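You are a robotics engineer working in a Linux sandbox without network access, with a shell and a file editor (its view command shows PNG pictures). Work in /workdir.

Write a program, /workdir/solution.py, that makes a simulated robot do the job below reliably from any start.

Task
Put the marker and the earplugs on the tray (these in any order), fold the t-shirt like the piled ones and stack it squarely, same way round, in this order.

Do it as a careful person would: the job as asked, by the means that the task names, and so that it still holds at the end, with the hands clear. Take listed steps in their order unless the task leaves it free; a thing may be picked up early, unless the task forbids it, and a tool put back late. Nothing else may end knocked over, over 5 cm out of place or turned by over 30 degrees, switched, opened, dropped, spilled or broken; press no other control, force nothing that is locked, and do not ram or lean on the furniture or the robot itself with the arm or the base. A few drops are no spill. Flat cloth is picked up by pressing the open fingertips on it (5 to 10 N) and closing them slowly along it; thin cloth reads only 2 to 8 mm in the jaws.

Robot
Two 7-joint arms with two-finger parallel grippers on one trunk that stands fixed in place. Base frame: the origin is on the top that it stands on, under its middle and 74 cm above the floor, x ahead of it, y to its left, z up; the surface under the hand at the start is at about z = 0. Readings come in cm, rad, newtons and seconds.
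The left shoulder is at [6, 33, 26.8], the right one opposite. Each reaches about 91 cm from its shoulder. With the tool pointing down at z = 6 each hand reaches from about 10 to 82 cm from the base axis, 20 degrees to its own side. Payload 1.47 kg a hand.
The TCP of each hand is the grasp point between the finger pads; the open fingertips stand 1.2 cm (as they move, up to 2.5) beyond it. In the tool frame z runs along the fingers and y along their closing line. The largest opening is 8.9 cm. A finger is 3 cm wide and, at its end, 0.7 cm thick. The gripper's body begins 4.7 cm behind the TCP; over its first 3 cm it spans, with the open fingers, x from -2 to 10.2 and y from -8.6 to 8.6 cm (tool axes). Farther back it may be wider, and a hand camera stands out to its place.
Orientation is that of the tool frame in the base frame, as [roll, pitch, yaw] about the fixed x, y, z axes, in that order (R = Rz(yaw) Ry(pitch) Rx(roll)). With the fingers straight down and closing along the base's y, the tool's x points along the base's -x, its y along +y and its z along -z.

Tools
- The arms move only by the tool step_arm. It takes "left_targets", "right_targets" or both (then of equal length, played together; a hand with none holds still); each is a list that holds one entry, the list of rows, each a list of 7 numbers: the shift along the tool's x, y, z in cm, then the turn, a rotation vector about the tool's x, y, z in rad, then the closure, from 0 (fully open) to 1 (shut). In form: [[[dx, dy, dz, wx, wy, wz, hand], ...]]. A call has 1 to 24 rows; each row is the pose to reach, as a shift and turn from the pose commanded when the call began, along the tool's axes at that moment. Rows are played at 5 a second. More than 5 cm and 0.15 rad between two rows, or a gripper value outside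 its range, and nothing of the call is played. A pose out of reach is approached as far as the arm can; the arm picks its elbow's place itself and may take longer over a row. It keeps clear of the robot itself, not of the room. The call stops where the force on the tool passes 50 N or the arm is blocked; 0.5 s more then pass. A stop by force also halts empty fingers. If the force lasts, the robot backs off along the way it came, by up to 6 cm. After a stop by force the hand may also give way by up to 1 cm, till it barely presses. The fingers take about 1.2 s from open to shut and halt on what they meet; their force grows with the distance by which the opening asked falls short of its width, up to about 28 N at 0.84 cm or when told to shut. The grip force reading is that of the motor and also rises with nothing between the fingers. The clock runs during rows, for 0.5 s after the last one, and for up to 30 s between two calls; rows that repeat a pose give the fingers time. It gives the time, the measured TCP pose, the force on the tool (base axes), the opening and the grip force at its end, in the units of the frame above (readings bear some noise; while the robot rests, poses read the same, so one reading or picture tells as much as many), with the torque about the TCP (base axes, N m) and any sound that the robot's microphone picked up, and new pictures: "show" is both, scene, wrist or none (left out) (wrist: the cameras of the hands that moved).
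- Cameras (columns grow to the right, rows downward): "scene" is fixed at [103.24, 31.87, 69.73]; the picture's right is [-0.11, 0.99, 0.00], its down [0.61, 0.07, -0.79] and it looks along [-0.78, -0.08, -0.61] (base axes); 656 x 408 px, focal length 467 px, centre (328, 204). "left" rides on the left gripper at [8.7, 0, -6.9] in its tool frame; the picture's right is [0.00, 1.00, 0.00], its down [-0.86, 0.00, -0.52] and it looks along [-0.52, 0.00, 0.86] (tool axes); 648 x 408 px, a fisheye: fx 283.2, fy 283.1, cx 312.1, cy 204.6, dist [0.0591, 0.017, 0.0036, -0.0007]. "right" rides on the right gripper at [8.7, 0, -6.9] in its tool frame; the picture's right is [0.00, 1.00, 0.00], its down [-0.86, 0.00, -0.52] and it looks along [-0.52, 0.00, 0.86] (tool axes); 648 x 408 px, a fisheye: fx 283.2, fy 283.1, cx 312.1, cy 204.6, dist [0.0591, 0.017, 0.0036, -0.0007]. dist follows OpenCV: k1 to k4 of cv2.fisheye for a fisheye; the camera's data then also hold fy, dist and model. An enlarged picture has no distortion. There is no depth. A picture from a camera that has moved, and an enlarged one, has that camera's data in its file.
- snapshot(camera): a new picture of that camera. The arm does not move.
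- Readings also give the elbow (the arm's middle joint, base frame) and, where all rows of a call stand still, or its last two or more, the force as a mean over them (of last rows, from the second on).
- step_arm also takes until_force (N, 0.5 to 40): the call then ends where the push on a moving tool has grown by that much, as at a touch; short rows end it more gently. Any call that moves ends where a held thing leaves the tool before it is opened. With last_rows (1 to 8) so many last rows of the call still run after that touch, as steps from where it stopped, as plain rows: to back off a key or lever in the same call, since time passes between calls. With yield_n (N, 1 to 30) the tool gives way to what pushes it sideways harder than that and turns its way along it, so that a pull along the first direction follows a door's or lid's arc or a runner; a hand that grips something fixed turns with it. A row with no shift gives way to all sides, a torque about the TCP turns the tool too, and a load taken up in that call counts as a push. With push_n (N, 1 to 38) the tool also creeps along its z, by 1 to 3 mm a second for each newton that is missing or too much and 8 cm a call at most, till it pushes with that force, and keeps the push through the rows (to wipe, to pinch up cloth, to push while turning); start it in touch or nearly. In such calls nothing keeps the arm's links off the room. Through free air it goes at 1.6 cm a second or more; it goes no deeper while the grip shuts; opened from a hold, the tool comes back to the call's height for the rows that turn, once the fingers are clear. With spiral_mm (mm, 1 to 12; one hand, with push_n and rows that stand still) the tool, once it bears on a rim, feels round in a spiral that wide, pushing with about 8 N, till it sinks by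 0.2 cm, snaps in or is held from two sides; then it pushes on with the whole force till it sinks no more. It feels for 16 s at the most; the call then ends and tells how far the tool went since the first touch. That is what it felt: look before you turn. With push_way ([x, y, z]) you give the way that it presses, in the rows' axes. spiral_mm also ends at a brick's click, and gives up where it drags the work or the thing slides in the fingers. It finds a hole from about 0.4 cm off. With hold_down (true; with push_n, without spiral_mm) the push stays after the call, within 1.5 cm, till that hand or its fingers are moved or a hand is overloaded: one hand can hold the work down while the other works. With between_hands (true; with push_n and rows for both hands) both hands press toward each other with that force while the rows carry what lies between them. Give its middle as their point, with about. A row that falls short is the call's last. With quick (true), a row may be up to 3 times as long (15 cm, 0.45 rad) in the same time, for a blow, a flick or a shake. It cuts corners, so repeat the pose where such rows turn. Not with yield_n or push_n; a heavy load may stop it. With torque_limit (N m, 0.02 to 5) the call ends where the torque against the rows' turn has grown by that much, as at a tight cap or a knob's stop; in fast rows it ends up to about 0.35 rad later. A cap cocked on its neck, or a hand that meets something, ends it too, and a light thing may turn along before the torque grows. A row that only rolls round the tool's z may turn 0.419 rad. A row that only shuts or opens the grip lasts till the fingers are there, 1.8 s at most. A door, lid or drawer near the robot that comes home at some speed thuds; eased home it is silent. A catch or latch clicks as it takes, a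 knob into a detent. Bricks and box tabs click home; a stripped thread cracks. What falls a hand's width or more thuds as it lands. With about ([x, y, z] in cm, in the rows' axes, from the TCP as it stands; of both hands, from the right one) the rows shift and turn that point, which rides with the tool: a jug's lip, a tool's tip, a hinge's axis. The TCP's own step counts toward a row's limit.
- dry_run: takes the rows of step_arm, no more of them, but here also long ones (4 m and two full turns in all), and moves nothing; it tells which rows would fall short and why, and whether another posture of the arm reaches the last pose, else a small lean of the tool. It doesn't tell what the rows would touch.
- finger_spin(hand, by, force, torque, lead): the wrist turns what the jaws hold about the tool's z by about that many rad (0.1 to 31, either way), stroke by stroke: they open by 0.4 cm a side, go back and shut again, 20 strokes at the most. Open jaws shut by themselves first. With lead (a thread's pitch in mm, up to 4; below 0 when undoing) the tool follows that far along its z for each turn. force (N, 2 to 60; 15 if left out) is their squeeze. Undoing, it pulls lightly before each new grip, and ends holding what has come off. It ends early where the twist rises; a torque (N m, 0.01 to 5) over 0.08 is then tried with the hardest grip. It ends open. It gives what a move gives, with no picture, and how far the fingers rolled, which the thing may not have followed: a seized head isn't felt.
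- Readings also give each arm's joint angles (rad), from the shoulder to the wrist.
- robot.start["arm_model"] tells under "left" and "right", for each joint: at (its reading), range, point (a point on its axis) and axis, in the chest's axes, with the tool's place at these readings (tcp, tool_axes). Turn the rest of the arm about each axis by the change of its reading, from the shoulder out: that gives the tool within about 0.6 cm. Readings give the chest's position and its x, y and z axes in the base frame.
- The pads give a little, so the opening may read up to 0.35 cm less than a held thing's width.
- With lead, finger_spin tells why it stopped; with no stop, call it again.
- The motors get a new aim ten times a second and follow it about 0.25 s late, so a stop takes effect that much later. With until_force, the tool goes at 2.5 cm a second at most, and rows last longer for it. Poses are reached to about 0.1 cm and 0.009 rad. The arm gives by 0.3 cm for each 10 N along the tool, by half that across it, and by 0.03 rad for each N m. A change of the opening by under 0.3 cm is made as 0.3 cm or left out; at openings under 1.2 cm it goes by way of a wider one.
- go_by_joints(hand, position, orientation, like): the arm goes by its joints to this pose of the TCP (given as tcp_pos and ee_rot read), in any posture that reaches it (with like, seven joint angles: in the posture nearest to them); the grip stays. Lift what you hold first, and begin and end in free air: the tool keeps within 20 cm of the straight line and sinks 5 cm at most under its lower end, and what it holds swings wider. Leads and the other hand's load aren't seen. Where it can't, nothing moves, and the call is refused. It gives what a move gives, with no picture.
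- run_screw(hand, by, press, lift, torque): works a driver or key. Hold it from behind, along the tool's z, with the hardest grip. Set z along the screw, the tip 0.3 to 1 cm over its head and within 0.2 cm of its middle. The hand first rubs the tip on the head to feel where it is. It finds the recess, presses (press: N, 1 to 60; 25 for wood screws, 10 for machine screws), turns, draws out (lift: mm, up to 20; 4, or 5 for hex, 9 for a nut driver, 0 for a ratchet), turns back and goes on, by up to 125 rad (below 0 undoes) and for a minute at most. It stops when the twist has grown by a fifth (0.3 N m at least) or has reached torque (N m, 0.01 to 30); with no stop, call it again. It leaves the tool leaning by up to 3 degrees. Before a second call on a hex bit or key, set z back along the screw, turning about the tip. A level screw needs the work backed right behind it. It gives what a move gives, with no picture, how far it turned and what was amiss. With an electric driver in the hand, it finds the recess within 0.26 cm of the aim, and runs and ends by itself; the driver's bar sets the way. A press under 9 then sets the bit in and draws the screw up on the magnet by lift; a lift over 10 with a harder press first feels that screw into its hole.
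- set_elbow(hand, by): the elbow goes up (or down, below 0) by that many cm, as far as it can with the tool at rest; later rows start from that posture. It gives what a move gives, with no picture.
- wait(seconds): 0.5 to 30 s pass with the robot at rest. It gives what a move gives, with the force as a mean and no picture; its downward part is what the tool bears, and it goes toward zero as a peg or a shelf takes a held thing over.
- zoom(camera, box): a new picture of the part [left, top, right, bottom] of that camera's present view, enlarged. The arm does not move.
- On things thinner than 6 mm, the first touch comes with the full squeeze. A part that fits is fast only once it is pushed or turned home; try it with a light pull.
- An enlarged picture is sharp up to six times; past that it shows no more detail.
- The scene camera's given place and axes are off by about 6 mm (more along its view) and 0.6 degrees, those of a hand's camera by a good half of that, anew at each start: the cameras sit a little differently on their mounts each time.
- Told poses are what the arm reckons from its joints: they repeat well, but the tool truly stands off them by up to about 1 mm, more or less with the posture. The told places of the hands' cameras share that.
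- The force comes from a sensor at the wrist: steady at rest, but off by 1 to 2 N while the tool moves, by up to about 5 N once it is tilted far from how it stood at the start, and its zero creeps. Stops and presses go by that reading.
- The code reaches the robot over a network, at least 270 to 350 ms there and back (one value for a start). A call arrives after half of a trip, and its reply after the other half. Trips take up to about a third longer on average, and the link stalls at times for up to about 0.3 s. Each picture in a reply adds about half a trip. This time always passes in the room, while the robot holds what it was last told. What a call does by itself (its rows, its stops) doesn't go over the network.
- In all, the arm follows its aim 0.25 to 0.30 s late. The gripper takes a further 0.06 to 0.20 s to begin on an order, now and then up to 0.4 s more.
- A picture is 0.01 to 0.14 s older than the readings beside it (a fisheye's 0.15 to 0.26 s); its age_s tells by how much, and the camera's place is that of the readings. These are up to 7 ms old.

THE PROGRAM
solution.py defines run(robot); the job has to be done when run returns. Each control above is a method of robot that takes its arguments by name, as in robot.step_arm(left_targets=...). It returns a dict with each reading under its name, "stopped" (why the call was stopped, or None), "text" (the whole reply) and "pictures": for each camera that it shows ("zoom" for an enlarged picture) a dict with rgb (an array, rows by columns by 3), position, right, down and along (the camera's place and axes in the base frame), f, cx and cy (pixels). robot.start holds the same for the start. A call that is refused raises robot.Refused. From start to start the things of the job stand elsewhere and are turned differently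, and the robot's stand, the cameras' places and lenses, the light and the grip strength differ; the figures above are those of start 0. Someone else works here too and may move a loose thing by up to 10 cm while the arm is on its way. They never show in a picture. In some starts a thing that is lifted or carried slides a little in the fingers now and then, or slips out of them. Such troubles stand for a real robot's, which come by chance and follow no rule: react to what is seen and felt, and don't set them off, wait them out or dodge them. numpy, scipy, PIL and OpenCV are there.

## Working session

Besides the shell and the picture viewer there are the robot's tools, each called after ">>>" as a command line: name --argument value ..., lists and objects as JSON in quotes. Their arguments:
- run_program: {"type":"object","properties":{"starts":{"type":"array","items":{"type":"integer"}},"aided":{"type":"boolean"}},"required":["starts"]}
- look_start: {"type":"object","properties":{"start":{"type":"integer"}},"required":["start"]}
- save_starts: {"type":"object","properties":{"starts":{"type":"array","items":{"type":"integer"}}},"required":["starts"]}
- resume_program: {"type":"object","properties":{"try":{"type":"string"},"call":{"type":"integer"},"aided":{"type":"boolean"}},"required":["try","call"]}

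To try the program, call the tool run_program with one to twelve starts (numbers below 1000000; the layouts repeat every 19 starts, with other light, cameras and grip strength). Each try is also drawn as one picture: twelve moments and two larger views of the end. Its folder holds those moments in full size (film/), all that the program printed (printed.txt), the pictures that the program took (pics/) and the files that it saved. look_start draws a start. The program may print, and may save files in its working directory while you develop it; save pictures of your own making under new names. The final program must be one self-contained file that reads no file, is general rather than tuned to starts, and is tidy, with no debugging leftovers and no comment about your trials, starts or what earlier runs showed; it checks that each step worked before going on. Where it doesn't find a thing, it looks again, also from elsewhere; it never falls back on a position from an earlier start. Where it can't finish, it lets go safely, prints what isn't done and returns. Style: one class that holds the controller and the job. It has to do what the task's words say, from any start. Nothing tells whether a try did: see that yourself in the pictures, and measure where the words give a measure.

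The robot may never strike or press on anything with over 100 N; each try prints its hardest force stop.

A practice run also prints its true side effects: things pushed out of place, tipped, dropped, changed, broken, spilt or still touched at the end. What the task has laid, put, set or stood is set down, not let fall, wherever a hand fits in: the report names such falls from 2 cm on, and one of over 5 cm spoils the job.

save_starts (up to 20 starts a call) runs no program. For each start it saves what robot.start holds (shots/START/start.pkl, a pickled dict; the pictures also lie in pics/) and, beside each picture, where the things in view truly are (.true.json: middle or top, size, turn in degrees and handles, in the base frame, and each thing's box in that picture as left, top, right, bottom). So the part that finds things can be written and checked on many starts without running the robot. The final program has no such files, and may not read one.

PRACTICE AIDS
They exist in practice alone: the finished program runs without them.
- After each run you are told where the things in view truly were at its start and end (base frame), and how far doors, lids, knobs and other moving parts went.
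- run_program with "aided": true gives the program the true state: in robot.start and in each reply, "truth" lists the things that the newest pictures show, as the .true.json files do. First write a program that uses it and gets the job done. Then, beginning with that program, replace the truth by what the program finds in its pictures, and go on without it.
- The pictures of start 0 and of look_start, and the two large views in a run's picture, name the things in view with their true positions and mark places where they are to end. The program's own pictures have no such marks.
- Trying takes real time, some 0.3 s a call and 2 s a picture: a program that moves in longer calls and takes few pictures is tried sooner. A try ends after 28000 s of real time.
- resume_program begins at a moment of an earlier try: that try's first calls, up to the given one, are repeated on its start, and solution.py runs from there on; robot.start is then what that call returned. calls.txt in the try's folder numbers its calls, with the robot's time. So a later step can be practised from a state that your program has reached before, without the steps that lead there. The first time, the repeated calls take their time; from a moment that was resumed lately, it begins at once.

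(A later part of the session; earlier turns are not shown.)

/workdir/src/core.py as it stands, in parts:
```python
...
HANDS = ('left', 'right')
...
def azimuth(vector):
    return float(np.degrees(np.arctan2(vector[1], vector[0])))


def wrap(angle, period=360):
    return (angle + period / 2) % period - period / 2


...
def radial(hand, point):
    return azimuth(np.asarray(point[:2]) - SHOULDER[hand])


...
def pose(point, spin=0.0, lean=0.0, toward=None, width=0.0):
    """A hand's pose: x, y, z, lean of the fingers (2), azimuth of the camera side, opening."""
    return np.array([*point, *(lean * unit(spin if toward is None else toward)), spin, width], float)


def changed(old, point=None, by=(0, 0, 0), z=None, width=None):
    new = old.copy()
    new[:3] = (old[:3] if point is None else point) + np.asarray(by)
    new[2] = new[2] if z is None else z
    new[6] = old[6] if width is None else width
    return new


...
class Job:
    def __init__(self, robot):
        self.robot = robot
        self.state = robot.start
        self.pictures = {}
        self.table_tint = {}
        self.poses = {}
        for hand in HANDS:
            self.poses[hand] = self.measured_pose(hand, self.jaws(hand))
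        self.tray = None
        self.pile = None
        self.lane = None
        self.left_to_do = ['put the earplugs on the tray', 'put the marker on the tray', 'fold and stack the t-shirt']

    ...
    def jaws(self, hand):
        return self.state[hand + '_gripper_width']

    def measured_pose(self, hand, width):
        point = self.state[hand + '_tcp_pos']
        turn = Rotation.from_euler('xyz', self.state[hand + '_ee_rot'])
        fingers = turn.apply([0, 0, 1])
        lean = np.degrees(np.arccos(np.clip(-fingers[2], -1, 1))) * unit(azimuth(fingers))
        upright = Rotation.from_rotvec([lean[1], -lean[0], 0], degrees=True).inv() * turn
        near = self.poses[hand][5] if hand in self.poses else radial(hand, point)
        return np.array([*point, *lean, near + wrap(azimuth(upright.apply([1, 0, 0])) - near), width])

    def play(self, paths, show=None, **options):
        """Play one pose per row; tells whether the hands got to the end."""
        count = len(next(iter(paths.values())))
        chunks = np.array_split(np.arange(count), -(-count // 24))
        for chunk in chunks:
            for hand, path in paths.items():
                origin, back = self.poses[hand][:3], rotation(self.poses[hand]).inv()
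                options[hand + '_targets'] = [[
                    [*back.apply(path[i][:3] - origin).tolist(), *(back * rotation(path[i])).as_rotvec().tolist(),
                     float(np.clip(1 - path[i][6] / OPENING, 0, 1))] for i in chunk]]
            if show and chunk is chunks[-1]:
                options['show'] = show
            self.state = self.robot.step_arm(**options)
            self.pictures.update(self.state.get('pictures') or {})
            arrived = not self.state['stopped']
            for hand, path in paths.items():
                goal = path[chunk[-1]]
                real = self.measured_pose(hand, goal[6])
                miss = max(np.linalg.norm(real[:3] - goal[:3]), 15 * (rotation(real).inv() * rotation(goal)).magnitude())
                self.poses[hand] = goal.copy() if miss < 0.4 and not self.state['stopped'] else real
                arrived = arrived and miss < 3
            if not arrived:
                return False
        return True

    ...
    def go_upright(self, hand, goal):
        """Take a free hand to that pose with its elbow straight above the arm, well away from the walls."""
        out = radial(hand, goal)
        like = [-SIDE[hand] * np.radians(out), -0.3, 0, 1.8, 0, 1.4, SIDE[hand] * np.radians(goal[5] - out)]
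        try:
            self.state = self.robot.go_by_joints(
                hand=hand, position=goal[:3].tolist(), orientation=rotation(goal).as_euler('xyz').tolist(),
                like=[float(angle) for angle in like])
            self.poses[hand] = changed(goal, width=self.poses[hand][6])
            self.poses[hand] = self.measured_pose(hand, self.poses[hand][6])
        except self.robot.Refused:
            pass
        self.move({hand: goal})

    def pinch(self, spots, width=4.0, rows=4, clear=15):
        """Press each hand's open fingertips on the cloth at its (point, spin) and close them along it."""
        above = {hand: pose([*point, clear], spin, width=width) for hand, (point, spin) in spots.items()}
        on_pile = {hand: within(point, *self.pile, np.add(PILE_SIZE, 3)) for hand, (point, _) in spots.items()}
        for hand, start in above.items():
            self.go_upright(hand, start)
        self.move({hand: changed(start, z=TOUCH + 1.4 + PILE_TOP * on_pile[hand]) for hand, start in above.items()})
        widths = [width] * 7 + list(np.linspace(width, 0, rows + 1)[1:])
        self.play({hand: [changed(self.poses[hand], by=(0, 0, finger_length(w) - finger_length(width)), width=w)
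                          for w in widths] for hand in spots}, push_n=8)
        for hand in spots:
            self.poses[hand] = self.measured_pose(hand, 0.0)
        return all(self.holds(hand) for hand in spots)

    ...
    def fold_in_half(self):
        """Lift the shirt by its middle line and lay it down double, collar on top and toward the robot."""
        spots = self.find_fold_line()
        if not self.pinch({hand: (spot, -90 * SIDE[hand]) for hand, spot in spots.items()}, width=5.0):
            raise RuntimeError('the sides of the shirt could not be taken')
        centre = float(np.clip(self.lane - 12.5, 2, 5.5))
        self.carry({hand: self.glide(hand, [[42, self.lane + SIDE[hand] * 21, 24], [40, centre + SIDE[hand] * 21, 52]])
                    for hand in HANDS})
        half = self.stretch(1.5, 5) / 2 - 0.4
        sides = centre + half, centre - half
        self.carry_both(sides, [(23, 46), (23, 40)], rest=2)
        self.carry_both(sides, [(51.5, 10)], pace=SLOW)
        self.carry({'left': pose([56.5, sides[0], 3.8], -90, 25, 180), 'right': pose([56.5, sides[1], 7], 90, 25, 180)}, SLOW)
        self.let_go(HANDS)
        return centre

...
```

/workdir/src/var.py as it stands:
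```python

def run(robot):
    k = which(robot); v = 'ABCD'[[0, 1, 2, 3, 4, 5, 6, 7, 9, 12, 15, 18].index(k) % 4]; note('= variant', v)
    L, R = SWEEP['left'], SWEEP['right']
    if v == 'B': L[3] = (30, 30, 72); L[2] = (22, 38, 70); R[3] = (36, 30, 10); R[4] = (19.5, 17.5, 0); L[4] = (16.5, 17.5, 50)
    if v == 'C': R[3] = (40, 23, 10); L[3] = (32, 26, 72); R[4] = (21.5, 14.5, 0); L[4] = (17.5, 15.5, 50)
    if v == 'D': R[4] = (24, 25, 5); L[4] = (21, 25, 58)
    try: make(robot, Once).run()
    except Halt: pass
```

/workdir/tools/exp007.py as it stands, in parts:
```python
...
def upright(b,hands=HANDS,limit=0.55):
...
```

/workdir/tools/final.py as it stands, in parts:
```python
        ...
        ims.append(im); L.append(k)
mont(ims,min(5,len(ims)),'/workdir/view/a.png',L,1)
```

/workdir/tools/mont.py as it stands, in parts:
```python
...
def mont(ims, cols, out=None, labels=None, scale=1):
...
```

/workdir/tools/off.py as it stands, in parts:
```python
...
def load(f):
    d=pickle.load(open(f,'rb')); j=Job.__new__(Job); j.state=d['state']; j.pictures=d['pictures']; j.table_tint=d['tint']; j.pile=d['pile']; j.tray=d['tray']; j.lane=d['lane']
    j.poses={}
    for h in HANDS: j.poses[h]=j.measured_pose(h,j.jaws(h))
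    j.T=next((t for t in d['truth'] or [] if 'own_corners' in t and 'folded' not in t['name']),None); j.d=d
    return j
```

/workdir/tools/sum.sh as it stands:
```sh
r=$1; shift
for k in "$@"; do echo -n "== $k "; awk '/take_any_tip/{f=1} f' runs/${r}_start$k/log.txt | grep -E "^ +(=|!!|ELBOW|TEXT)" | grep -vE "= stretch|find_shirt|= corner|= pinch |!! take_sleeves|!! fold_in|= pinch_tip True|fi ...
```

```bash
cd /workdir && cat tools/check.py tools/fake.py tools/show.py tools/off.py tools/sweep.py tools/tail.py tools/mont.py
```

```text
import sys,os,json; sys.path.insert(0,'/workdir/tools')
from fake import *
os.makedirs('/tmp/w',exist_ok=True)
src=open('/workdir/solution.py').read()
for k in map(int,sys.argv[1:]):
    r=Fake(k); r.start['truth']=sum([json.load(open(f'/workdir/shots/{k}/pics/000_{c}.true.json'))['things'] for c in ('scene','left','right')],[])
    r.truth=[{'name':'blue t-shirt','own_corners':[[40,8,5],[45,12,35],[45,8,90],[48,8,22]],'neck':[45,8,50],'lies_open':0,'centre':[40,10,3]}]
    os.chdir('/tmp/w'); g={}; exec(src,g); print('start',k); g['run'](r); print('  time',round(r.t,1),'calls',r.n)
    os.system(f'cp log.txt log{k}.txt')
"""kinematic stand-in for the robot, to check motions offline"""
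import numpy as np, pickle, sys
sys.path.insert(0,'/workdir/tools')
from kin import *
def segd(a,b,c,d):
    t=np.linspace(0,1,8)[:,None]; A=a+(b-a)*t; B=c+(d-c)*t
    return np.linalg.norm(A[:,None]-B[None],axis=2).min()
class Fake:
    class Refused(Exception): pass
    def __init__(s,k=0,verbose=True):
        s.start=pickle.load(open(f'/workdir/shots/{k}/start.pkl','rb')); s.v=verbose
        s.arm={h:Arm(s.start['arm_model'][h]) for h in ('left','right')}
        s.j={h:s.arm[h].at.copy() for h in s.arm}; s.g={h:0 for h in s.arm}; s.t=0; s.n=0; s.truth=[]
        s.cmd={h:s.arm[h].fk(s.j[h])[:2] for h in s.arm}
    def links(s,h):
        c,C,P,A=s.arm[h].fk(s.j[h]); z=C[:,2]; x=C[:,0]
        return [(P[1],P[3],6.5),(P[3],P[5],5.5),(P[5],c-z*26,5),(c-z*26,c-z*9,4.8),(c-z*8+x*8,c-z*8+x*8,2.5),(c-z*6,c+z*1.5,1.8),(P[1]-[0,0,26],P[1],6)]
    def reply(s):
        r={'t':s.t,'stopped':None,'text':'','pictures':s.start['pictures'],'truth':s.truth}
        for h in s.arm:
            c,C,P,A=s.arm[h].fk(s.j[h])
            r.update({h+'_tcp_pos':c.round(2).tolist(),h+'_ee_rot':Rot.from_matrix(C).as_euler('xyz').tolist(),h+'_ft_force':[0,0,0],h+'_gripper_width':round(max(0.4,8.9*(1-s.g[h])),2),h+'_joint angles':s.j[h].tolist(),h+'_elbow':P[3].tolist(),h+'_grasp_force':0})
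        return r
    def step_arm(s,left_targets=None,right_targets=None,quick=False,**kw):
        T={h:np.array(t[0]) for h,t in (('left',left_targets),('right',right_targets)) if t is not None}
        n=len(next(iter(T.values()))); assert n<=24; s.n+=1; W={}
        def warn(k,v,i): 
            if k not in W or v<W[k][0]: W[k]=(round(float(v),2),i+1)
        base=dict(s.cmd)
        for i in range(n):
            for h,t in T.items():
                p=base[h][0]+base[h][1]@t[i,:3]; R=base[h][1]@Rot.from_rotvec(t[i,3:6]).as_matrix()
                d=np.linalg.norm(p-s.cmd[h][0]); rv=Rot.from_matrix(s.cmd[h][1].T@R).as_rotvec(); f=3 if quick else 1
                assert d<=5*f and np.linalg.norm(rv)<=0.15*f,(d,rv)
                for u in (0.5,1):
                    s.j[h],e=s.arm[h].ik(s.j[h],s.cmd[h][0]+(p-s.cmd[h][0])*u,s.cmd[h][1]@Rot.from_rotvec(rv*u).as_matrix())
                s.cmd[h]=(p,R); s.g[h]=t[i,6]
                if e>0.3: warn(h+' short',-e,i)
                m=np.minimum(s.j[h]-s.arm[h].rng[:,0],s.arm[h].rng[:,1]-s.j[h])
                if m.min()<0.15: warn(f'{h} lim{m.argmin()+1}',m.min(),i)
                L=s.links(h); el=L[1][0]
                if el[0]<-9: warn(h+' wall',el[0],i)
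                if h=='right' and el[0]<0 and el[1]<-44: warn('shelf',el[1],i)
                lo=min(min(a[2],b[2])-r for a,b,r in L[1:5] if min(a[0],b[0])<70) if any(min(a[0],b[0])<70 for a,b,r in L[1:5]) else 9
                if lo<1: warn(h+' table',lo,i)
                pole=min(segd(a,b,np.array([0,0,0.]),np.array([0,0,90.]))-r-3 for a,b,r in L[:6])
                if pole<2: warn(h+' pole',pole,i)
                own=min(segd(a,b,*L[6][:2])-r-6 for a,b,r in L[2:6])
                if own<2: warn(h+' own',own,i)
            gap=min(segd(a,b,c,d)-r-q for a,b,r in s.links('left') for c,d,q in s.links('right'))
            if gap<3: warn('arms',gap,i)
        s.t+=n*0.2+0.85
        if W and s.v: print('  !! call',s.n,W)
        return s.reply()
    def set_elbow(s,hand,by):
        a=s.arm[hand]; q=s.j[hand]; z0=a.fk(q)[2][3][2]; s.n+=1
        for _ in range(120):
            c,C,P,A=a.fk(q); J=np.vstack([np.cross(A,c-P).T/100,A.T*0.3]); n=np.linalg.svd(J)[2][-1]*0.03
            if a.fk(q+n)[2][3][2]<a.fk(q-n)[2][3][2]: n=-n
            q2,e=a.ik(q+n,*s.cmd[hand])
            if e>0.1 or a.fk(q2)[2][3][2]<=P[3][2] or P[3][2]-z0>by: break
            q=q2
        s.j[hand]=q; s.t+=2
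        return s.reply()
    def go_by_joints(s,hand,position,orientation,like):
        R=Rot.from_euler('xyz',orientation).as_matrix(); s.cmd[hand]=(np.array(position),R); s.n+=1
        s.j[hand],e=s.arm[hand].ik(np.array(like),*s.cmd[hand],it=100); s.t+=3; assert e<0.3
        return s.reply()
    def snapshot(s,camera): s.t+=0.5; return s.reply()
    def zoom(s,**k): return s.reply()
"""show.py out cols scale spec... ; spec = run/startdir:name:cam (o prefix: ortho)"""
import sys,glob,pickle; sys.path.insert(0,'/workdir/tools')
from mont import *; from geo import *
out,cols,scale=sys.argv[1],int(sys.argv[2]),float(sys.argv[3]); ims=[];L=[]
for sp in sys.argv[4:]:
    run,ks,names,cams=sp.split(':')
    for k in ks.split(','):
        for name in names.split(','):
            for f in sorted(glob.glob(f'/workdir/runs/{run}_start{k}/*{name}.pkl')):
                d=pickle.load(open(f,'rb'))
                for c in cams.split(','):
                    p=d['pictures'].get(c.lstrip('o'))
                    if p is None: continue
                    ims.append(grid(ortho(p,0.5,5,73,-50,58,6)[:,:,::-1],5,-50,6) if c[0]=='o' else p['rgb'][:,:,::-1]); L.append(f'{k} {f.split("/")[-1][:-4]}')
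mont(ims,cols,'/workdir/view/'+out+'.png',L,scale)
"""offline: a Job fed with saved pictures"""
import sys,glob,pickle,re,importlib.util; sys.path.insert(0,'/workdir/tools')
import numpy as np, cv2
src=open('/workdir/src/core.py').read(); exec(src)
def load(f):
    d=pickle.load(open(f,'rb')); j=Job.__new__(Job); j.state=d['state']; j.pictures=d['pictures']; j.table_tint=d['tint']; j.pile=d['pile']; j.tray=d['tray']; j.lane=d['lane']
    j.poses={}
    for h in HANDS: j.poses[h]=j.measured_pose(h,j.jaws(h))
    j.T=next((t for t in d['truth'] or [] if 'own_corners' in t and 'folded' not in t['name']),None); j.d=d
    return j
import sys,glob,pickle; sys.path.insert(0,'/workdir/tools')
from mont import *; from geo import *
ims=[];L=[]
for k in sys.argv[2].split(','):
    fs=sorted(glob.glob(f'/workdir/runs/{sys.argv[1]}_start{k}/*lay_on_pile.carry.pkl'))
    for f in fs[-3:]:
        D=pickle.load(open(f,'rb')); s=D['pictures']['scene']; c=D['pile'][0]
        last=f==fs[-1]; r=90 if last else 150
        uv=project(s,[*c,4 if last else 25]).astype(int); im=cv2.copyMakeBorder(s['rgb'][:,:,::-1],300,300,300,300,0)[uv[1]+300-r:uv[1]+300+r,uv[0]+300-r:uv[0]+300+r]
        ims.append(cv2.convertScaleAbs(cv2.resize(im,(320,320),interpolation=cv2.INTER_CUBIC),alpha=1.3)); L.append(k+' '+f.split('/')[-1][:3])
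mont(ims,6,'/workdir/view/a.png',L,1)
import sys,glob,pickle,re; sys.path.insert(0,'/workdir/tools')
from mont import *; from geo import *
run=sys.argv[1]; ims=[];L=[]
for k in sys.argv[2].split(','):
    log=open(f'runs/{run}_start{k}/log.txt').read()
    for f in sorted(glob.glob(f'runs/{run}_start{k}/*take_lowest_tip.look.pkl')):
        d=pickle.load(open(f,'rb')); n=int(f.split('/')[-1][:3])
        m=re.search(r'= corner \(\[(.*?)\], (.*?)\)',log[log.index(f'#{n} '):])
        tip=np.array(eval(m.group(1))); inw=np.zeros(2)
        x0,y0,s=tip[0]-18,tip[1]-12,9
        im=np.ascontiguousarray(ortho(d['pictures']['right'],0.5,x0,x0+34,y0,y0+42,s)[:,:,::-1])
        P=lambda p:(int((p[1]-y0)*s),int((p[0]-x0)*s))
        cv2.circle(im,P(tip+2.8*inw),4,(0,0,255),1)
        for t in d['truth'] or []:
            if 'own_corners' in t and 'folded' not in t['name']:
                for c,nm in zip(t['own_corners'],('h0','h1','s0','s1')):
                    if c[2]<6: cv2.putText(im,nm,P(c),0,0.45,(0,255,255)); cv2.circle(im,P(c),2,(0,255,255),-1)
        ims.append(im[:305,:377]); L.append(f'{k} #{n} {tip.round(0)}')
mont(ims,5,'/workdir/view/a.png',L,0.9)
import sys, cv2, numpy as np
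def mont(ims, cols, out=None, labels=None, scale=1):
    h=max(i.shape[0] for i in ims); w=max(i.shape[1] for i in ims)
    rows=(len(ims)+cols-1)//cols
    M=np.zeros((rows*h,cols*w,3),np.uint8)
    for k,i in enumerate(ims):
        if i.ndim==2: i=cv2.cvtColor(i,cv2.COLOR_GRAY2BGR)
        i=i.copy()
        if labels: cv2.putText(i,str(labels[k]),(5,22),0,0.7,(0,0,255),2)
        M[k//cols*h:k//cols*h+i.shape[0],k%cols*w:k%cols*w+i.shape[1]]=i
    if scale!=1: M=cv2.resize(M,None,fx=scale,fy=scale,interpolation=cv2.INTER_AREA if scale<1 else cv2.INTER_CUBIC)
    if out: cv2.imwrite(out,M)
    return M
if __name__=='__main__':
    out=sys.argv[1]; cols=int(sys.argv[2]); scale=float(sys.argv[3]); fs=sys.argv[4:]
    mont([cv2.imread(f) for f in fs],cols,out,[f.split('/')[-1][:-4] for f in fs],scale)
```

```bash
cd /workdir && python3 - <<'E'
p='src/core.py'; s=open(p).read()
s=s.replace("centre = float(np.clip(self.lane - 12.5, 2, 5.5))","centre = float(np.clip(self.lane - 12.5, 2, 3.8))")
s=s.replace("""            self.poses[hand] = changed(goal, width=self.poses[hand][6])
            self.poses[hand] = self.measured_pose(hand, self.poses[hand][6])
""","""            self.poses[hand] = changed(goal, width=self.poses[hand][6])
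""")
open(p,'w').write(s)
E
cat src/core.py src/dev.py src/kin_test.py > solution.py && python3 tools/check.py 0 3 6 7; grep -h "go_by_joints" runs/013_start*/log.txt | head -5
```

```text
start 0
lane 16.300000000000708
 -- any 1
 -- low 10
 -- slant 18
 -- open 28
 -- half 34
 -- side 51
 -- pile 57
  !! call 63 {'arms': (0.26, 3)}
  time 139.0 calls 64
start 3
lane 8.900000000000603
 -- any 1
 -- low 10
 -- slant 18
 -- open 28
 -- half 34
 -- side 51
 -- pile 57
  !! call 60 {'arms': (0.5, 11)}
  !! call 61 {'arms': (1.42, 1)}
  time 139.2 calls 64
start 6
lane 21.30000000000078
 -- any 1
 -- low 10
 -- slant 18
 -- open 28
 -- half 34
 -- side 51
 -- pile 57
  !! call 63 {'arms': (0.43, 3)}
  time 139.0 calls 64
start 7
lane 14.700000000000685
 -- any 1
 -- low 10
 -- slant 18
 -- open 28
 -- half 34
 -- side 51
 -- pile 57
  !! call 63 {'arms': (0.33, 3)}
  time 138.8 calls 64
#26 t=58.3/84 look.straighten go_by_joints |L 39.9 32.8 40.9 w2.91 F -0.5 -0.3 -0.4 |R 20.7 5.7 41.0 w4.0 F 0.6 -0.2 0.1 
#56 t=153.8/1189 pinch.straighten go_by_joints |L 45.1 37.0 15.0 w4.99 F -1.1 -0.2 -0.2 |R 43.3 -6.6 15.2 w4.99 F 0.4 0.0 -0.5 
#68 t=184.2/1535 pinch.straighten go_by_joints |L 31.1 15.4 10.0 w5.49 F -0.8 -0.2 -0.3 |R 57.4 15.2 10.1 w5.43 F 0.1 -0.2 -0.3 
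#78 t=216.2/2159 look.straighten go_by_joints |L 41.1 19.9 43.5 w3.95 F -0.9 0.2 -0.2 |R 42.7 -26.5 43.0 w4.03 F 0.5 -0.2 0.0 
#37 t=77.6/119 look.straighten go_by_joints |L 39.8 30.1 41.0 w2.92 F -0.3 -0.2 0.1 |R 21.1 3.5 41.0 w4.0 F -0.4 0.0 0.4 
```

```bash
cd /workdir && python3 - <<'E'
p='src/core.py'; s=open(p).read()
s=s.replace("""        self.poses = {}
        for hand in HANDS:
            self.poses[hand] = self.measured_pose(hand, self.jaws(hand))
""","""        self.poses = {hand: self.measured_pose(hand, pose([0, 0, 0], width=self.jaws(hand))) for hand in HANDS}
""")
s=s.replace("""    def measured_pose(self, hand, width):
        point""","""    def measured_pose(self, hand, like):
        \"\"\"Where the hand is, with the opening of that pose and the spin nearest to it.\"\"\"
        point""")
s=s.replace("""        near = self.poses[hand][5] if hand in self.poses else radial(hand, point)
        return np.array([*point, *lean, near + wrap(azimuth(upright.apply([1, 0, 0])) - near), width])
""","""        return np.array([*point, *lean, like[5] + wrap(azimuth(upright.apply([1, 0, 0])) - like[5]), like[6]])
""")
s=s.replace("real = self.measured_pose(hand, goal[6])","real = self.measured_pose(hand, goal)")
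s=s.replace("""            self.poses[hand] = changed(goal, width=self.poses[hand][6])
""","""            self.poses[hand] = self.measured_pose(hand, changed(goal, width=self.poses[hand][6]))
""")
s=s.replace("""        for hand in spots:
            self.poses[hand] = self.measured_pose(hand, 0.0)
""","""        for hand in spots:
            self.poses[hand] = self.measured_pose(hand, changed(self.poses[hand], width=0.0))
""")
open(p,'w').write(s)
p='tools/off.py'; s=open(p).read()
s=s.replace("j.measured_pose(h,j.jaws(h))","j.measured_pose(h,pose([0,0,0],width=j.jaws(h)))")
open(p,'w').write(s)
E
grep -n "measured_pose" src/*.py; cat src/core.py src/dev.py src/kin_test.py > solution.py && python3 tools/check.py 0 6 | grep -E "start|!!|time"; cat src/core.py src/dev.py src/var.py > solution.py; grep -h "ee_rot" start0/*.txt 2>/dev/null | head; python3 - <<'E'
import pickle,numpy as np
for k in range(19):
    d=pickle.load(open(f'/workdir/shots/{k}/start.pkl','rb')); print(k,np.round(d['left_ee_rot'],2),np.round(d['right_ee_rot'],2),d['left_tcp_pos'],d['right_tcp_pos'],round(d['left_joint angles'][6],2),round(d['right_joint angles'][6],2))
E
```

```text
src/core.py:221:        self.poses = {hand: self.measured_pose(hand, pose([0, 0, 0], width=self.jaws(hand))) for hand in HANDS}
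src/core.py:232:    def measured_pose(self, hand, like):
src/core.py:258:                real = self.measured_pose(hand, goal)
src/core.py:310:            self.poses[hand] = self.measured_pose(hand, changed(goal, width=self.poses[hand][6]))
src/core.py:326:            self.poses[hand] = self.measured_pose(hand, changed(self.poses[hand], width=0.0))
src/dev.py:52:    if callable(_f) and _n not in ('__init__', 'jaws', 'measured_pose', 'play', 'move', 'glide', 'holds', 'see', 'across_tray', 'free_to_pinch', 'sweep_poses', 'carry_both', 'run', 'search'):
start 0
  !! call 1 {'right lim7': (0.01, 2), 'right short': (-15.94, 8)}
  !! call 2 {'right short': (-44.48, 4), 'right lim7': (0.01, 1)}
  !! call 3 {'right short': (-58.16, 2), 'right lim7': (0.01, 1), 'right pole': (-3.52, 5)}
  !! call 63 {'arms': (0.26, 3)}
  time 139.4 calls 64
start 6
  !! call 1 {'right lim7': (0.02, 10), 'right short': (-23.23, 8)}
  !! call 2 {'right short': (-56.61, 4), 'right lim7': (0.02, 6)}
  !! call 3 {'right short': (-61.52, 5), 'right lim7': (0.02, 5), 'right pole': (-6.22, 2)}
  !! call 63 {'arms': (0.43, 3)}
  time 139.4 calls 64
0 [3.14 0.   3.14] [-3.14  0.    3.14] [40.65, 47.57, 36.76] [31.78, 3.97, 37.45] 2.67 -2.19
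1 [-3.14  0.    3.14] [ 3.14  0.   -3.14] [35.52, 39.89, 32.5] [38.94, 4.26, 32.91] 2.64 -2.29
2 [-3.14  0.   -3.14] [3.14 0.   3.14] [34.59, 52.33, 38.94] [45.45, 8.84, 29.21] 2.43 -2.31
3 [-3.14  0.    3.14] [3.14 0.   3.14] [39.58, 50.42, 29.9] [39.1, 2.57, 36.66] 2.58 -2.32
4 [ 3.14  0.   -3.14] [ 3.14  0.   -3.14] [35.18, 37.36, 37.23] [38.42, 7.6, 30.64] 2.59 -2.24
5 [-3.14  0.    3.14] [3.14 0.   3.14] [38.71, 48.75, 30.41] [52.26, 1.8, 28.44] 2.63 -2.42
6 [3.14 0.   3.14] [-3.14  0.   -3.14] [18.65, 71.04, 37.07] [38.41, 7.73, 33.25] 1.9 -2.23
7 [-3.14  0.    3.14] [ 3.14  0.   -3.14] [35.79, 42.96, 34.71] [38.78, 5.4, 31.75] 2.59 -2.27
8 [-3.14  0.   -3.14] [-3.14  0.   -3.14] [32.64, 43.74, 38.95] [31.89, 2.98, 38.29] 2.52 -2.2
9 [3.14 0.   3.14] [-3.14  0.    3.14] [37.16, 52.22, 35.92] [38.72, 5.66, 34.48] 2.44 -2.26
10 [-3.14 -0.   -3.14] [ 3.14  0.   -3.14] [40.82, 49.35, 31.19] [38.67, 5.88, 32.75] 2.54 -2.26
11 [-3.14  0.    3.14] [-3.14  0.    3.14] [34.05, 52.34, 38.94] [31.67, 4.94, 36.77] 2.52 -2.17
12 [3.14 0.   3.14] [ 3.14  0.   -3.14] [36.38, 46.43, 32.03] [46.27, 0.52, 31.83] 2.54 -2.43
13 [3.14 0.   3.14] [-3.14  0.   -3.14] [36.84, 54.64, 35.23] [38.7, 5.7, 36.06] 2.51 -2.27
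14 [ 3.14  0.   -3.14] [-3.14  0.    3.14] [35.49, 53.42, 32.91] [38.43, 7.42, 31.22] 2.48 -2.24
15 [3.14 0.   3.14] [-3.14  0.    3.14] [43.43, 47.18, 30.61] [38.71, 5.92, 34.84] 2.57 -2.26
16 [3.14 0.   3.14] [-3.14  0.   -3.14] [41.07, 49.54, 29.9] [38.41, 7.41, 38.32] 2.51 -2.23
17 [3.14 0.   3.14] [-3.14  0.    3.14] [36.89, 40.4, 30.96] [38.65, 6.32, 36.2] 2.71 -2.26
18 [ 3.14  0.   -3.14] [3.14 0.   3.14] [43.66, 50.36, 34.16] [46.3, 0.24, 37.75] 2.62 -2.43
```

```bash
cd /workdir && python3 - <<'E'
p='src/core.py'; s=open(p).read()
s=s.replace("""        self.poses = {hand: self.measured_pose(hand, pose([0, 0, 0], width=self.jaws(hand))) for hand in HANDS}
""","""        self.poses = {}
        for hand in HANDS:
            point = self.state[hand + '_tcp_pos']
            self.poses[hand] = self.measured_pose(hand, pose(point, radial(hand, point), width=self.jaws(hand)))
""")
open(p,'w').write(s)
E
cat src/core.py src/dev.py src/kin_test.py > solution.py && python3 tools/check.py 0 6 | grep -E "start|!!|time"; cat src/core.py src/dev.py src/var.py > solution.py; python3 -m py_compile solution.py
```

```text
start 0
  !! call 63 {'arms': (0.26, 3)}
  time 139.0 calls 64
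start 6
  !! call 63 {'arms': (0.43, 3)}
  time 139.0 calls 64
```

>>> run_program --starts '[0,1,2,3,4,5,6,7,9,12,15,18]' --aided true

```text
start 0: the program ran to its end; ended at 231 s after 86 calls; force stops 0; side effects: none; picture: runs/014_start0/film.png
truly, at the start (base frame, cm): marker middle [50.3, -1.1, 0.8], turned 120.0 degrees; tray middle [48.5, 55.9, 1.4], turned -141.0 degrees; earplugs middle [51.5, 22.8, 1.0], turned -93.0 degrees; blue t-shirt middle [28.9, 18.5, 4.1], its own corners (two of the hem, then the upper outer ends) [[19.4, 17.2, 0.9], [29.7, 20.7, 0.1], [20.3, 7.8, 0.8], [21.3, 24.9, 0.1]], the middle of its top edge [39.5, 15.0, 0.4], 12% lying open; washing basket middle [16.8, 56.8, 4.5], turned 167.0 degrees
truly, at the end (base frame, cm): marker middle [47.1, 58.2, 1.2], turned -141.0 degrees; tray middle [48.2, 56.2, 1.4], turned -141.0 degrees; earplugs middle [49.7, 54.6, 1.4], turned 40.0 degrees; blue t-shirt middle [42.3, -28.8, 4.9], its own corners (two of the hem, then the upper outer ends) [[30.5, -34.4, 4.0], [28.1, -23.8, 4.8], [37.7, -35.0, 5.8], [38.0, -30.2, 4.0]], the middle of its top edge [23.9, -28.4, 4.1], 31% lying open

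start 1: the program ran to its end; ended at 235 s after 92 calls; force stops 0; side effects: none; picture: runs/014_start1/film.png
truly, at the start (base frame, cm): marker middle [49.2, 2.7, 0.8], turned 92.0 degrees; tray middle [43.0, 60.0, 1.4], turned -160.0 degrees; earplugs middle [48.4, 28.4, 1.0], turned 168.0 degrees; blue t-shirt middle [30.1, 15.5, 4.1], its own corners (two of the hem, then the upper outer ends) [[39.6, 16.8, 0.9], [29.3, 13.3, 0.1], [38.7, 26.2, 0.8], [37.7, 9.0, 0.1]], the middle of its top edge [19.5, 19.0, 0.4], 12% lying open; washing basket middle [11.5, 59.3, 4.5], turned 178.0 degrees; folded work shirt middle [35.9, -28.2, 2.9], turned 85.0 degrees
truly, at the end (base frame, cm): marker middle [43.3, 61.5, 1.2], turned -161.0 degrees; tray middle [43.2, 59.4, 1.4], turned -160.0 degrees; earplugs middle [44.4, 57.3, 1.4], turned -161.0 degrees; blue t-shirt middle [38.0, -29.4, 5.0], its own corners (two of the hem, then the upper outer ends) [[21.0, -36.3, 4.1], [24.2, -23.8, 4.7], [31.9, -34.3, 4.4], [35.2, -27.1, 4.0]], the middle of its top edge [20.5, -26.4, 4.2], 29% lying open

start 2: the program ran to its end; ended at 260 s after 97 calls; force stops 0; side effects: none; picture: runs/014_start2/film.png
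truly, at the start (base frame, cm): marker middle [48.6, 2.9, 0.8], turned -93.0 degrees; tray middle [47.8, 55.6, 1.4], turned 130.0 degrees; earplugs middle [53.2, 25.8, 1.0], turned -56.0 degrees; blue t-shirt middle [28.9, 18.5, 4.1], its own corners (two of the hem, then the upper outer ends) [[19.4, 17.2, 0.9], [29.7, 20.7, 0.1], [20.3, 7.8, 0.8], [21.3, 24.9, 0.1]], the middle of its top edge [39.5, 15.0, 0.4], 12% lying open; washing basket middle [15.2, 56.9, 4.5], turned 163.0 degrees
truly, at the end (base frame, cm): marker middle [49.2, 56.0, 1.2], turned -50.0 degrees; tray middle [47.5, 55.2, 1.4], turned 130.0 degrees; earplugs middle [45.2, 53.2, 1.4], turned -50.0 degrees; blue t-shirt middle [41.6, -33.7, 4.9], its own corners (two of the hem, then the upper outer ends) [[28.4, -35.3, 4.1], [28.8, -28.1, 4.3], [34.6, -38.6, 6.0], [38.2, -30.8, 4.0]], the middle of its top edge [23.5, -29.3, 4.1], 30% lying open

start 3: the program ran to its end; ended at 239 s after 91 calls; force stops 0; side effects: none; picture: runs/014_start3/film.png
truly, at the start (base frame, cm): marker middle [48.2, -4.8, 0.8], turned -2.0 degrees; tray middle [51.0, 50.3, 1.4], turned -126.0 degrees; earplugs middle [48.7, 25.5, 1.0], turned -4.0 degrees; blue t-shirt middle [30.1, 10.5, 4.1], its own corners (two of the hem, then the upper outer ends) [[39.6, 11.8, 0.9], [29.3, 8.3, 0.1], [38.7, 21.2, 0.8], [37.7, 4.0, 0.1]], the middle of its top edge [19.5, 14.0, 0.4], 12% lying open; washing basket middle [20.1, 57.1, 4.5], turned -174.0 degrees
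truly, at the end (base frame, cm): marker middle [49.5, 51.7, 1.2], turned 54.0 degrees; tray middle [51.3, 50.1, 1.4], turned -126.0 degrees; earplugs middle [53.3, 49.1, 1.4], turned 54.0 degrees; blue t-shirt middle [37.0, -35.6, 5.2], its own corners (two of the hem, then the upper outer ends) [[19.5, -39.5, 4.6], [24.4, -30.6, 4.5], [32.9, -39.4, 5.5], [33.6, -31.8, 4.0]], the middle of its top edge [20.5, -30.6, 4.2], 28% lying open

start 4: the program ran to its end; ended at 241 s after 90 calls; force stops 0; side effects: none; picture: runs/014_start4/film.png
truly, at the start (base frame, cm): marker middle [52.1, -8.9, 0.8], turned 145.0 degrees; tray middle [49.1, 47.2, 1.4], turned -38.0 degrees; earplugs middle [52.3, 28.1, 1.0], turned 173.0 degrees; blue t-shirt middle [28.9, 18.5, 4.1], its own corners (two of the hem, then the upper outer ends) [[19.4, 17.2, 0.9], [29.7, 20.7, 0.1], [20.3, 7.8, 0.8], [21.3, 24.9, 0.1]], the middle of its top edge [39.5, 15.0, 0.4], 12% lying open; washing basket middle [16.3, 56.8, 4.5], turned -179.0 degrees
truly, at the end (base frame, cm): marker middle [50.2, 48.2, 1.2], turned 142.0 degrees; tray middle [48.8, 46.8, 1.4], turned -38.0 degrees; earplugs middle [47.4, 44.8, 1.4], turned 143.0 degrees; blue t-shirt middle [39.8, -35.0, 4.9], its own corners (two of the hem, then the upper outer ends) [[22.3, -39.9, 4.3], [27.2, -28.2, 4.6], [35.2, -40.6, 5.0], [36.4, -32.1, 4.0]], the middle of its top edge [23.1, -30.7, 4.4], 29% lying open

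start 5: the program ran to its end; ended at 264 s after 100 calls; force stops 0; side effects: none; picture: runs/014_start5/film.png
truly, at the start (base frame, cm): marker middle [47.2, -1.8, 0.8], turned 177.0 degrees; tray middle [45.5, 64.7, 1.4], turned 68.0 degrees; earplugs middle [48.5, 29.2, 1.0], turned -18.0 degrees; blue t-shirt middle [30.1, 15.5, 4.1], its own corners (two of the hem, then the upper outer ends) [[39.6, 16.8, 0.9], [29.3, 13.3, 0.1], [38.7, 26.2, 0.8], [37.7, 9.0, 0.1]], the middle of its top edge [19.5, 19.0, 0.4], 12% lying open; washing basket middle [11.7, 59.9, 4.5], turned -167.0 degrees; folded work shirt middle [39.6, -28.2, 2.9], turned 99.0 degrees; folded work shirt middle [38.2, -29.7, 0.9], turned 96.0 degrees
truly, at the end (base frame, cm): marker middle [43.9, 65.6, 1.2], turned -112.0 degrees; tray middle [45.7, 64.6, 1.4], turned 68.0 degrees; earplugs middle [47.9, 63.9, 1.4], turned 68.0 degrees; blue t-shirt middle [43.4, -30.0, 5.2], its own corners (two of the hem, then the upper outer ends) [[32.8, -33.3, 4.1], [28.9, -28.2, 4.1], [38.0, -35.1, 5.1], [39.4, -28.4, 4.0]], the middle of its top edge [24.3, -30.7, 4.2], 30% lying open
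Starting the shirt over: no sleeve lies open

start 6: the program ran to its end; ended at 234 s after 90 calls; force stops 0; side effects: none; picture: runs/014_start6/film.png
truly, at the start (base frame, cm): marker middle [54.1, 1.5, 0.8], turned -35.0 degrees; tray middle [46.7, 66.3, 1.4], turned 146.0 degrees; earplugs middle [51.5, 33.7, 1.0], turned -142.0 degrees; blue t-shirt middle [30.1, 20.5, 4.1], its own corners (two of the hem, then the upper outer ends) [[39.6, 21.8, 0.9], [29.3, 18.3, 0.1], [38.7, 31.2, 0.8], [37.7, 14.1, 0.1]], the middle of its top edge [19.5, 24.0, 0.4], 12% lying open; washing basket middle [11.6, 67.7, 4.5], turned -177.0 degrees; folded work shirt middle [37.3, -23.9, 2.9], turned 106.0 degrees
truly, at the end (base frame, cm): marker middle [47.7, 67.2, 1.2], turned -34.0 degrees; tray middle [46.4, 65.9, 1.4], turned 146.0 degrees; earplugs middle [45.0, 63.3, 1.4], turned 146.0 degrees; blue t-shirt middle [40.4, -24.8, 4.9], its own corners (two of the hem, then the upper outer ends) [[30.5, -29.7, 4.1], [24.6, -22.6, 4.9], [34.4, -32.2, 5.0], [37.3, -22.1, 4.0]], the middle of its top edge [21.7, -28.7, 4.1], 31% lying open; folded work shirt middle [37.3, -23.9, 2.9], turned 106.0 degrees

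start 7: the program ran to its end; ended at 219 s after 86 calls; force stops 0; side effects: none; picture: runs/014_start7/film.png
truly, at the start (base frame, cm): marker middle [50.3, 0.9, 0.8], turned 176.0 degrees; tray middle [51.4, 63.2, 1.4], turned 102.0 degrees; earplugs middle [57.6, 21.5, 1.0], turned 142.0 degrees; blue t-shirt middle [30.1, 15.5, 4.1], its own corners (two of the hem, then the upper outer ends) [[39.6, 16.8, 0.9], [29.3, 13.3, 0.1], [38.7, 26.2, 0.8], [37.7, 9.0, 0.1]], the middle of its top edge [19.5, 19.0, 0.4], 12% lying open; washing basket middle [21.0, 58.7, 4.5], turned 163.0 degrees; folded work shirt middle [42.1, -27.8, 2.9], turned 92.0 degrees
truly, at the end (base frame, cm): marker middle [53.5, 62.9, 1.2], turned -78.0 degrees; tray middle [51.0, 63.1, 1.4], turned 102.0 degrees; earplugs middle [48.8, 62.0, 1.4], turned -79.0 degrees; blue t-shirt middle [44.1, -28.3, 5.1], its own corners (two of the hem, then the upper outer ends) [[30.6, -31.3, 4.4], [30.5, -21.7, 4.9], [39.7, -30.8, 6.1], [41.5, -25.5, 4.0]], the middle of its top edge [26.3, -27.4, 4.1], 29% lying open; folded work shirt middle [42.1, -27.8, 2.9], turned 92.0 degrees

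start 9: the program ran to its end; ended at 260 s after 96 calls; force stops 0; side effects: none; picture: runs/014_start9/film.png
truly, at the start (base frame, cm): marker middle [47.9, 1.6, 0.8], turned 47.0 degrees; tray middle [45.1, 62.5, 1.4], turned 179.0 degrees; earplugs middle [57.1, 29.7, 1.0], turned 163.0 degrees; blue t-shirt middle [28.9, 18.5, 4.1], its own corners (two of the hem, then the upper outer ends) [[19.4, 17.2, 0.9], [29.7, 20.7, 0.1], [20.3, 7.8, 0.8], [21.3, 24.9, 0.1]], the middle of its top edge [39.5, 15.0, 0.4], 12% lying open; washing basket middle [15.9, 57.2, 4.5], turned -176.0 degrees
truly, at the end (base frame, cm): marker middle [45.3, 63.9, 1.2], turned -1.0 degrees; tray middle [45.2, 62.1, 1.4], turned 178.0 degrees; earplugs middle [45.2, 59.1, 1.4], turned 178.0 degrees; blue t-shirt middle [41.7, -34.6, 4.9], its own corners (two of the hem, then the upper outer ends) [[26.7, -40.6, 4.1], [28.0, -30.0, 4.1], [36.6, -40.2, 5.1], [38.8, -34.3, 5.0]], the middle of its top edge [23.6, -33.4, 4.1], 30% lying open; folded work shirt middle [39.7, -32.4, 2.9], turned 92.0 degrees

start 12: the program ran to its end; ended at 236 s after 93 calls; force stops 0; side effects: none; picture: runs/014_start12/film.png
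truly, at the start (base frame, cm): marker middle [52.9, 1.1, 0.8], turned 1.0 degrees; tray middle [49.9, 55.7, 1.4], turned 18.0 degrees; earplugs middle [53.8, 27.0, 1.0], turned -75.0 degrees; blue t-shirt middle [28.9, 18.5, 4.1], its own corners (two of the hem, then the upper outer ends) [[19.4, 17.2, 0.9], [29.7, 20.7, 0.1], [20.3, 7.8, 0.8], [21.3, 24.9, 0.1]], the middle of its top edge [39.5, 15.0, 0.4], 12% lying open; washing basket middle [16.7, 59.1, 4.5], turned -178.0 degrees
truly, at the end (base frame, cm): marker middle [49.7, 57.6, 1.2], turned 17.0 degrees; tray middle [50.0, 55.2, 1.4], turned 17.0 degrees; earplugs middle [51.0, 53.1, 1.4], turned 18.0 degrees; blue t-shirt middle [38.5, -34.3, 4.9], its own corners (two of the hem, then the upper outer ends) [[25.0, -36.6, 4.1], [24.4, -24.3, 4.8], [32.8, -39.0, 4.8], [35.5, -32.8, 4.6]], the middle of its top edge [21.1, -29.2, 4.1], 30% lying open

start 15: the program ran to its end; ended at 241 s after 92 calls; force stops 0; side effects: none; picture: runs/014_start15/film.png
truly, at the start (base frame, cm): marker middle [55.3, -2.1, 0.8], turned 153.0 degrees; tray middle [45.8, 51.5, 1.4], turned -15.0 degrees; earplugs middle [52.4, 26.5, 1.0], turned 9.0 degrees; blue t-shirt middle [30.1, 15.5, 4.1], its own corners (two of the hem, then the upper outer ends) [[39.6, 16.8, 0.9], [29.3, 13.3, 0.1], [38.7, 26.2, 0.8], [37.7, 9.1, 0.1]], the middle of its top edge [19.5, 19.0, 0.4], 12% lying open; washing basket middle [16.1, 56.5, 4.5], turned -175.0 degrees
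truly, at the end (base frame, cm): marker middle [46.4, 52.9, 1.2], turned 164.0 degrees; tray middle [45.7, 50.9, 1.4], turned -16.0 degrees; earplugs middle [45.3, 48.6, 1.4], turned -16.0 degrees; blue t-shirt middle [42.3, -33.8, 5.1], its own corners (two of the hem, then the upper outer ends) [[27.4, -39.2, 4.1], [28.2, -28.6, 4.8], [37.2, -39.7, 6.1], [38.8, -32.6, 4.0]], the middle of its top edge [25.9, -32.3, 4.1], 28% lying open; folded work shirt middle [40.4, -31.9, 2.9], turned 90.0 degrees

start 18: the program ran to its end; ended at 300 s after 108 calls; force stops 0; side effects: none; picture: runs/014_start18/film.png
truly, at the start (base frame, cm): marker middle [48.0, 0.4, 0.8], turned -6.0 degrees; tray middle [50.6, 57.1, 1.4], turned -75.0 degrees; earplugs middle [54.4, 20.0, 1.0], turned -114.0 degrees; blue t-shirt middle [30.1, 10.5, 4.1], its own corners (two of the hem, then the upper outer ends) [[39.6, 11.8, 0.9], [29.3, 8.3, 0.1], [38.7, 21.2, 0.8], [37.7, 4.0, 0.1]], the middle of its top edge [19.5, 14.0, 0.4], 12% lying open; washing basket middle [21.8, 55.9, 4.5], turned 174.0 degrees
truly, at the end (base frame, cm): marker middle [53.3, 58.2, 1.2], turned 105.0 degrees; tray middle [50.8, 57.2, 1.4], turned -75.0 degrees; earplugs middle [48.7, 56.6, 1.4], turned -75.0 degrees; blue t-shirt middle [39.6, -39.5, 5.1], its own corners (two of the hem, then the upper outer ends) [[25.0, -40.2, 4.2], [27.3, -29.2, 4.0], [34.5, -42.0, 6.3], [36.6, -39.0, 4.0]], the middle of its top edge [23.0, -32.6, 4.1], 29% lying open
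```

```bash
cd /workdir; python3 tools/final.py 014 0,4,9,1,5,12,2,6,15,3,7,18; python3 - <<'E'
import re
s=open('/workdir/tools/final.py').read()
s=s.replace("mont(ims,min(5,len(ims))","mont(ims,int(sys.argv[4]) if len(sys.argv)>4 else min(4,len(ims))")
open('/workdir/tools/final.py','w').write(s)
E
python3 tools/final.py 014 0,1,2,3,4,5,6,7,9,12,15,18; bash tools/sum.sh 014 0 1 2 3 4 5 6 7 9 12 15 18
```

```text
== 0  = spread 71.64; match_sleeve (0.91, [55.68, -5.0], 126.97, 1); take_sleeves True; spread 70.50; find_hem [0.07, 16.17]; find_fold_line {left:[46.74, 35.23], right:[43.65, -6.85]}; find_half_fold ([39.95, 2.91], -0.25, 35.55);
== 1  = spread 75.72; match_sleeve (0.59, [53.88, -6.2], 128.49, 1); take_sleeves True; spread 66.36; find_hem [0.07, 14.7]; find_fold_line {left:[46.05, 33.08], right:[43.09, -9.94]}; find_half_fold ([40.22, 1.01], -0.27, 35.30);
== 2  ELBOW left [-12.31, 31.99, 50.19]; ELBOW left [-12.2, 32.19, 50.28]; spread 73.77; match_sleeve (0.81, [55.42, -8.69], 129.62, 1); take_sleeves True; spread 69.83; find_hem [0.05, 15.37]; find_fold_line {left:[45.47, 31.06], right:[43.29, -11.68]}; find_half_fold ([40.12, 2.13], -0.51, 36.35);
== 3  = spread 73.52; match_sleeve (0.43, [54.65, -10.21], 135.22, 1); take_sleeves True; spread 67.50; find_hem [0.06, 13.43]; find_fold_line {left:[44.29, 26.74], right:[41.44, -16.31]}; find_half_fold ([40.22, 2.0], 0.28, 35.16);
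== 4  = spread 72.95; match_sleeve (0.70, [54.3, -9.14], 130.43, 1); take_sleeves True; spread 67.40; find_hem [0.04, 14.67]; find_fold_line {left:[44.22, 29.28], right:[42.44, -14.31]}; find_half_fold ([40.57, 1.42], 0.99, 34.90);
== 5  = spread 69.06; match_sleeve (1.05, [42.94, -8.04], 126.92, 1); spread 76.41; match_sleeve (0.42, [55.24, -4.58], 130.49, 1); take_sleeves True; spread 69.87; find_hem [0.05, 13.62]; find_fold_line {left:[44.21, 34.06], right:[41.83, -7.81]}; find_half_fold ([40.6, 2.21], -0.26, 34.87);
== 6  = spread 72.84; match_sleeve (0.91, [54.09, 3.22], 128.76, 1); take_sleeves True; spread 66.74; find_hem [0.05, 14.35]; find_fold_line {left:[45.32, 40.67], right:[42.93, -2.57]}; find_half_fold ([39.29, 3.63], -1.16, 36.03);
== 7  = spread 70.88; match_sleeve (0.78, [54.68, -2.41], 126.21, 1); take_sleeves True; spread 67.36; find_hem [0.01, 14.03]; find_fold_line {left:[43.16, 34.85], right:[42.74, -7.24]}; find_half_fold ([40.7, 2.99], 0.28, 34.94);
== 9  ELBOW left [-11.39, 34.0, 50.9]; ELBOW left [-11.69, 34.4, 50.7]; spread 76.56; match_sleeve (0.69, [54.54, -9.24], 127.80, 1); take_sleeves True; spread 68.85; find_hem [0.08, 14.35]; find_fold_line {left:[45.99, 29.37], right:[42.53, -13.31]}; find_half_fold ([40.09, 1.93], -0.49, 35.48);
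== 12  = spread 73.88; match_sleeve (0.78, [54.53, -8.69], 127.45, 1); take_sleeves True; spread 67.77; find_hem [0.06, 12.93]; find_fold_line {left:[43.59, 28.07], right:[40.86, -14.82]}; find_half_fold ([39.1, 2.87], -1.63, 35.02);
== 15  = spread 73.04; match_sleeve (0.91, [55.72, -9.7], 125.73, 1); take_sleeves True; spread 69.20; find_hem [0.01, 14.32]; find_fold_line {left:[44.5, 30.37], right:[43.93, -13.14]}; find_half_fold ([40.5, 1.99], 0.13, 35.85);
== 18  = spread 74.36; match_sleeve (0.81, [55.71, -13.53], 133.17, 1); take_sleeves True; spread 67.96; find_hem [0.02, 12.68]; find_fold_line {left:[42.54, 25.08], right:[41.7, -18.58]}; find_half_fold ([40.18, 2.09], 0.46, 35.44); TEXT left hand out of reach, approached as far as the arm can: row 11 (row 11: the arm would mee; TEXT right hand out of reach, approached as far as the arm can: row 11 (row 11: the arm would me;
```

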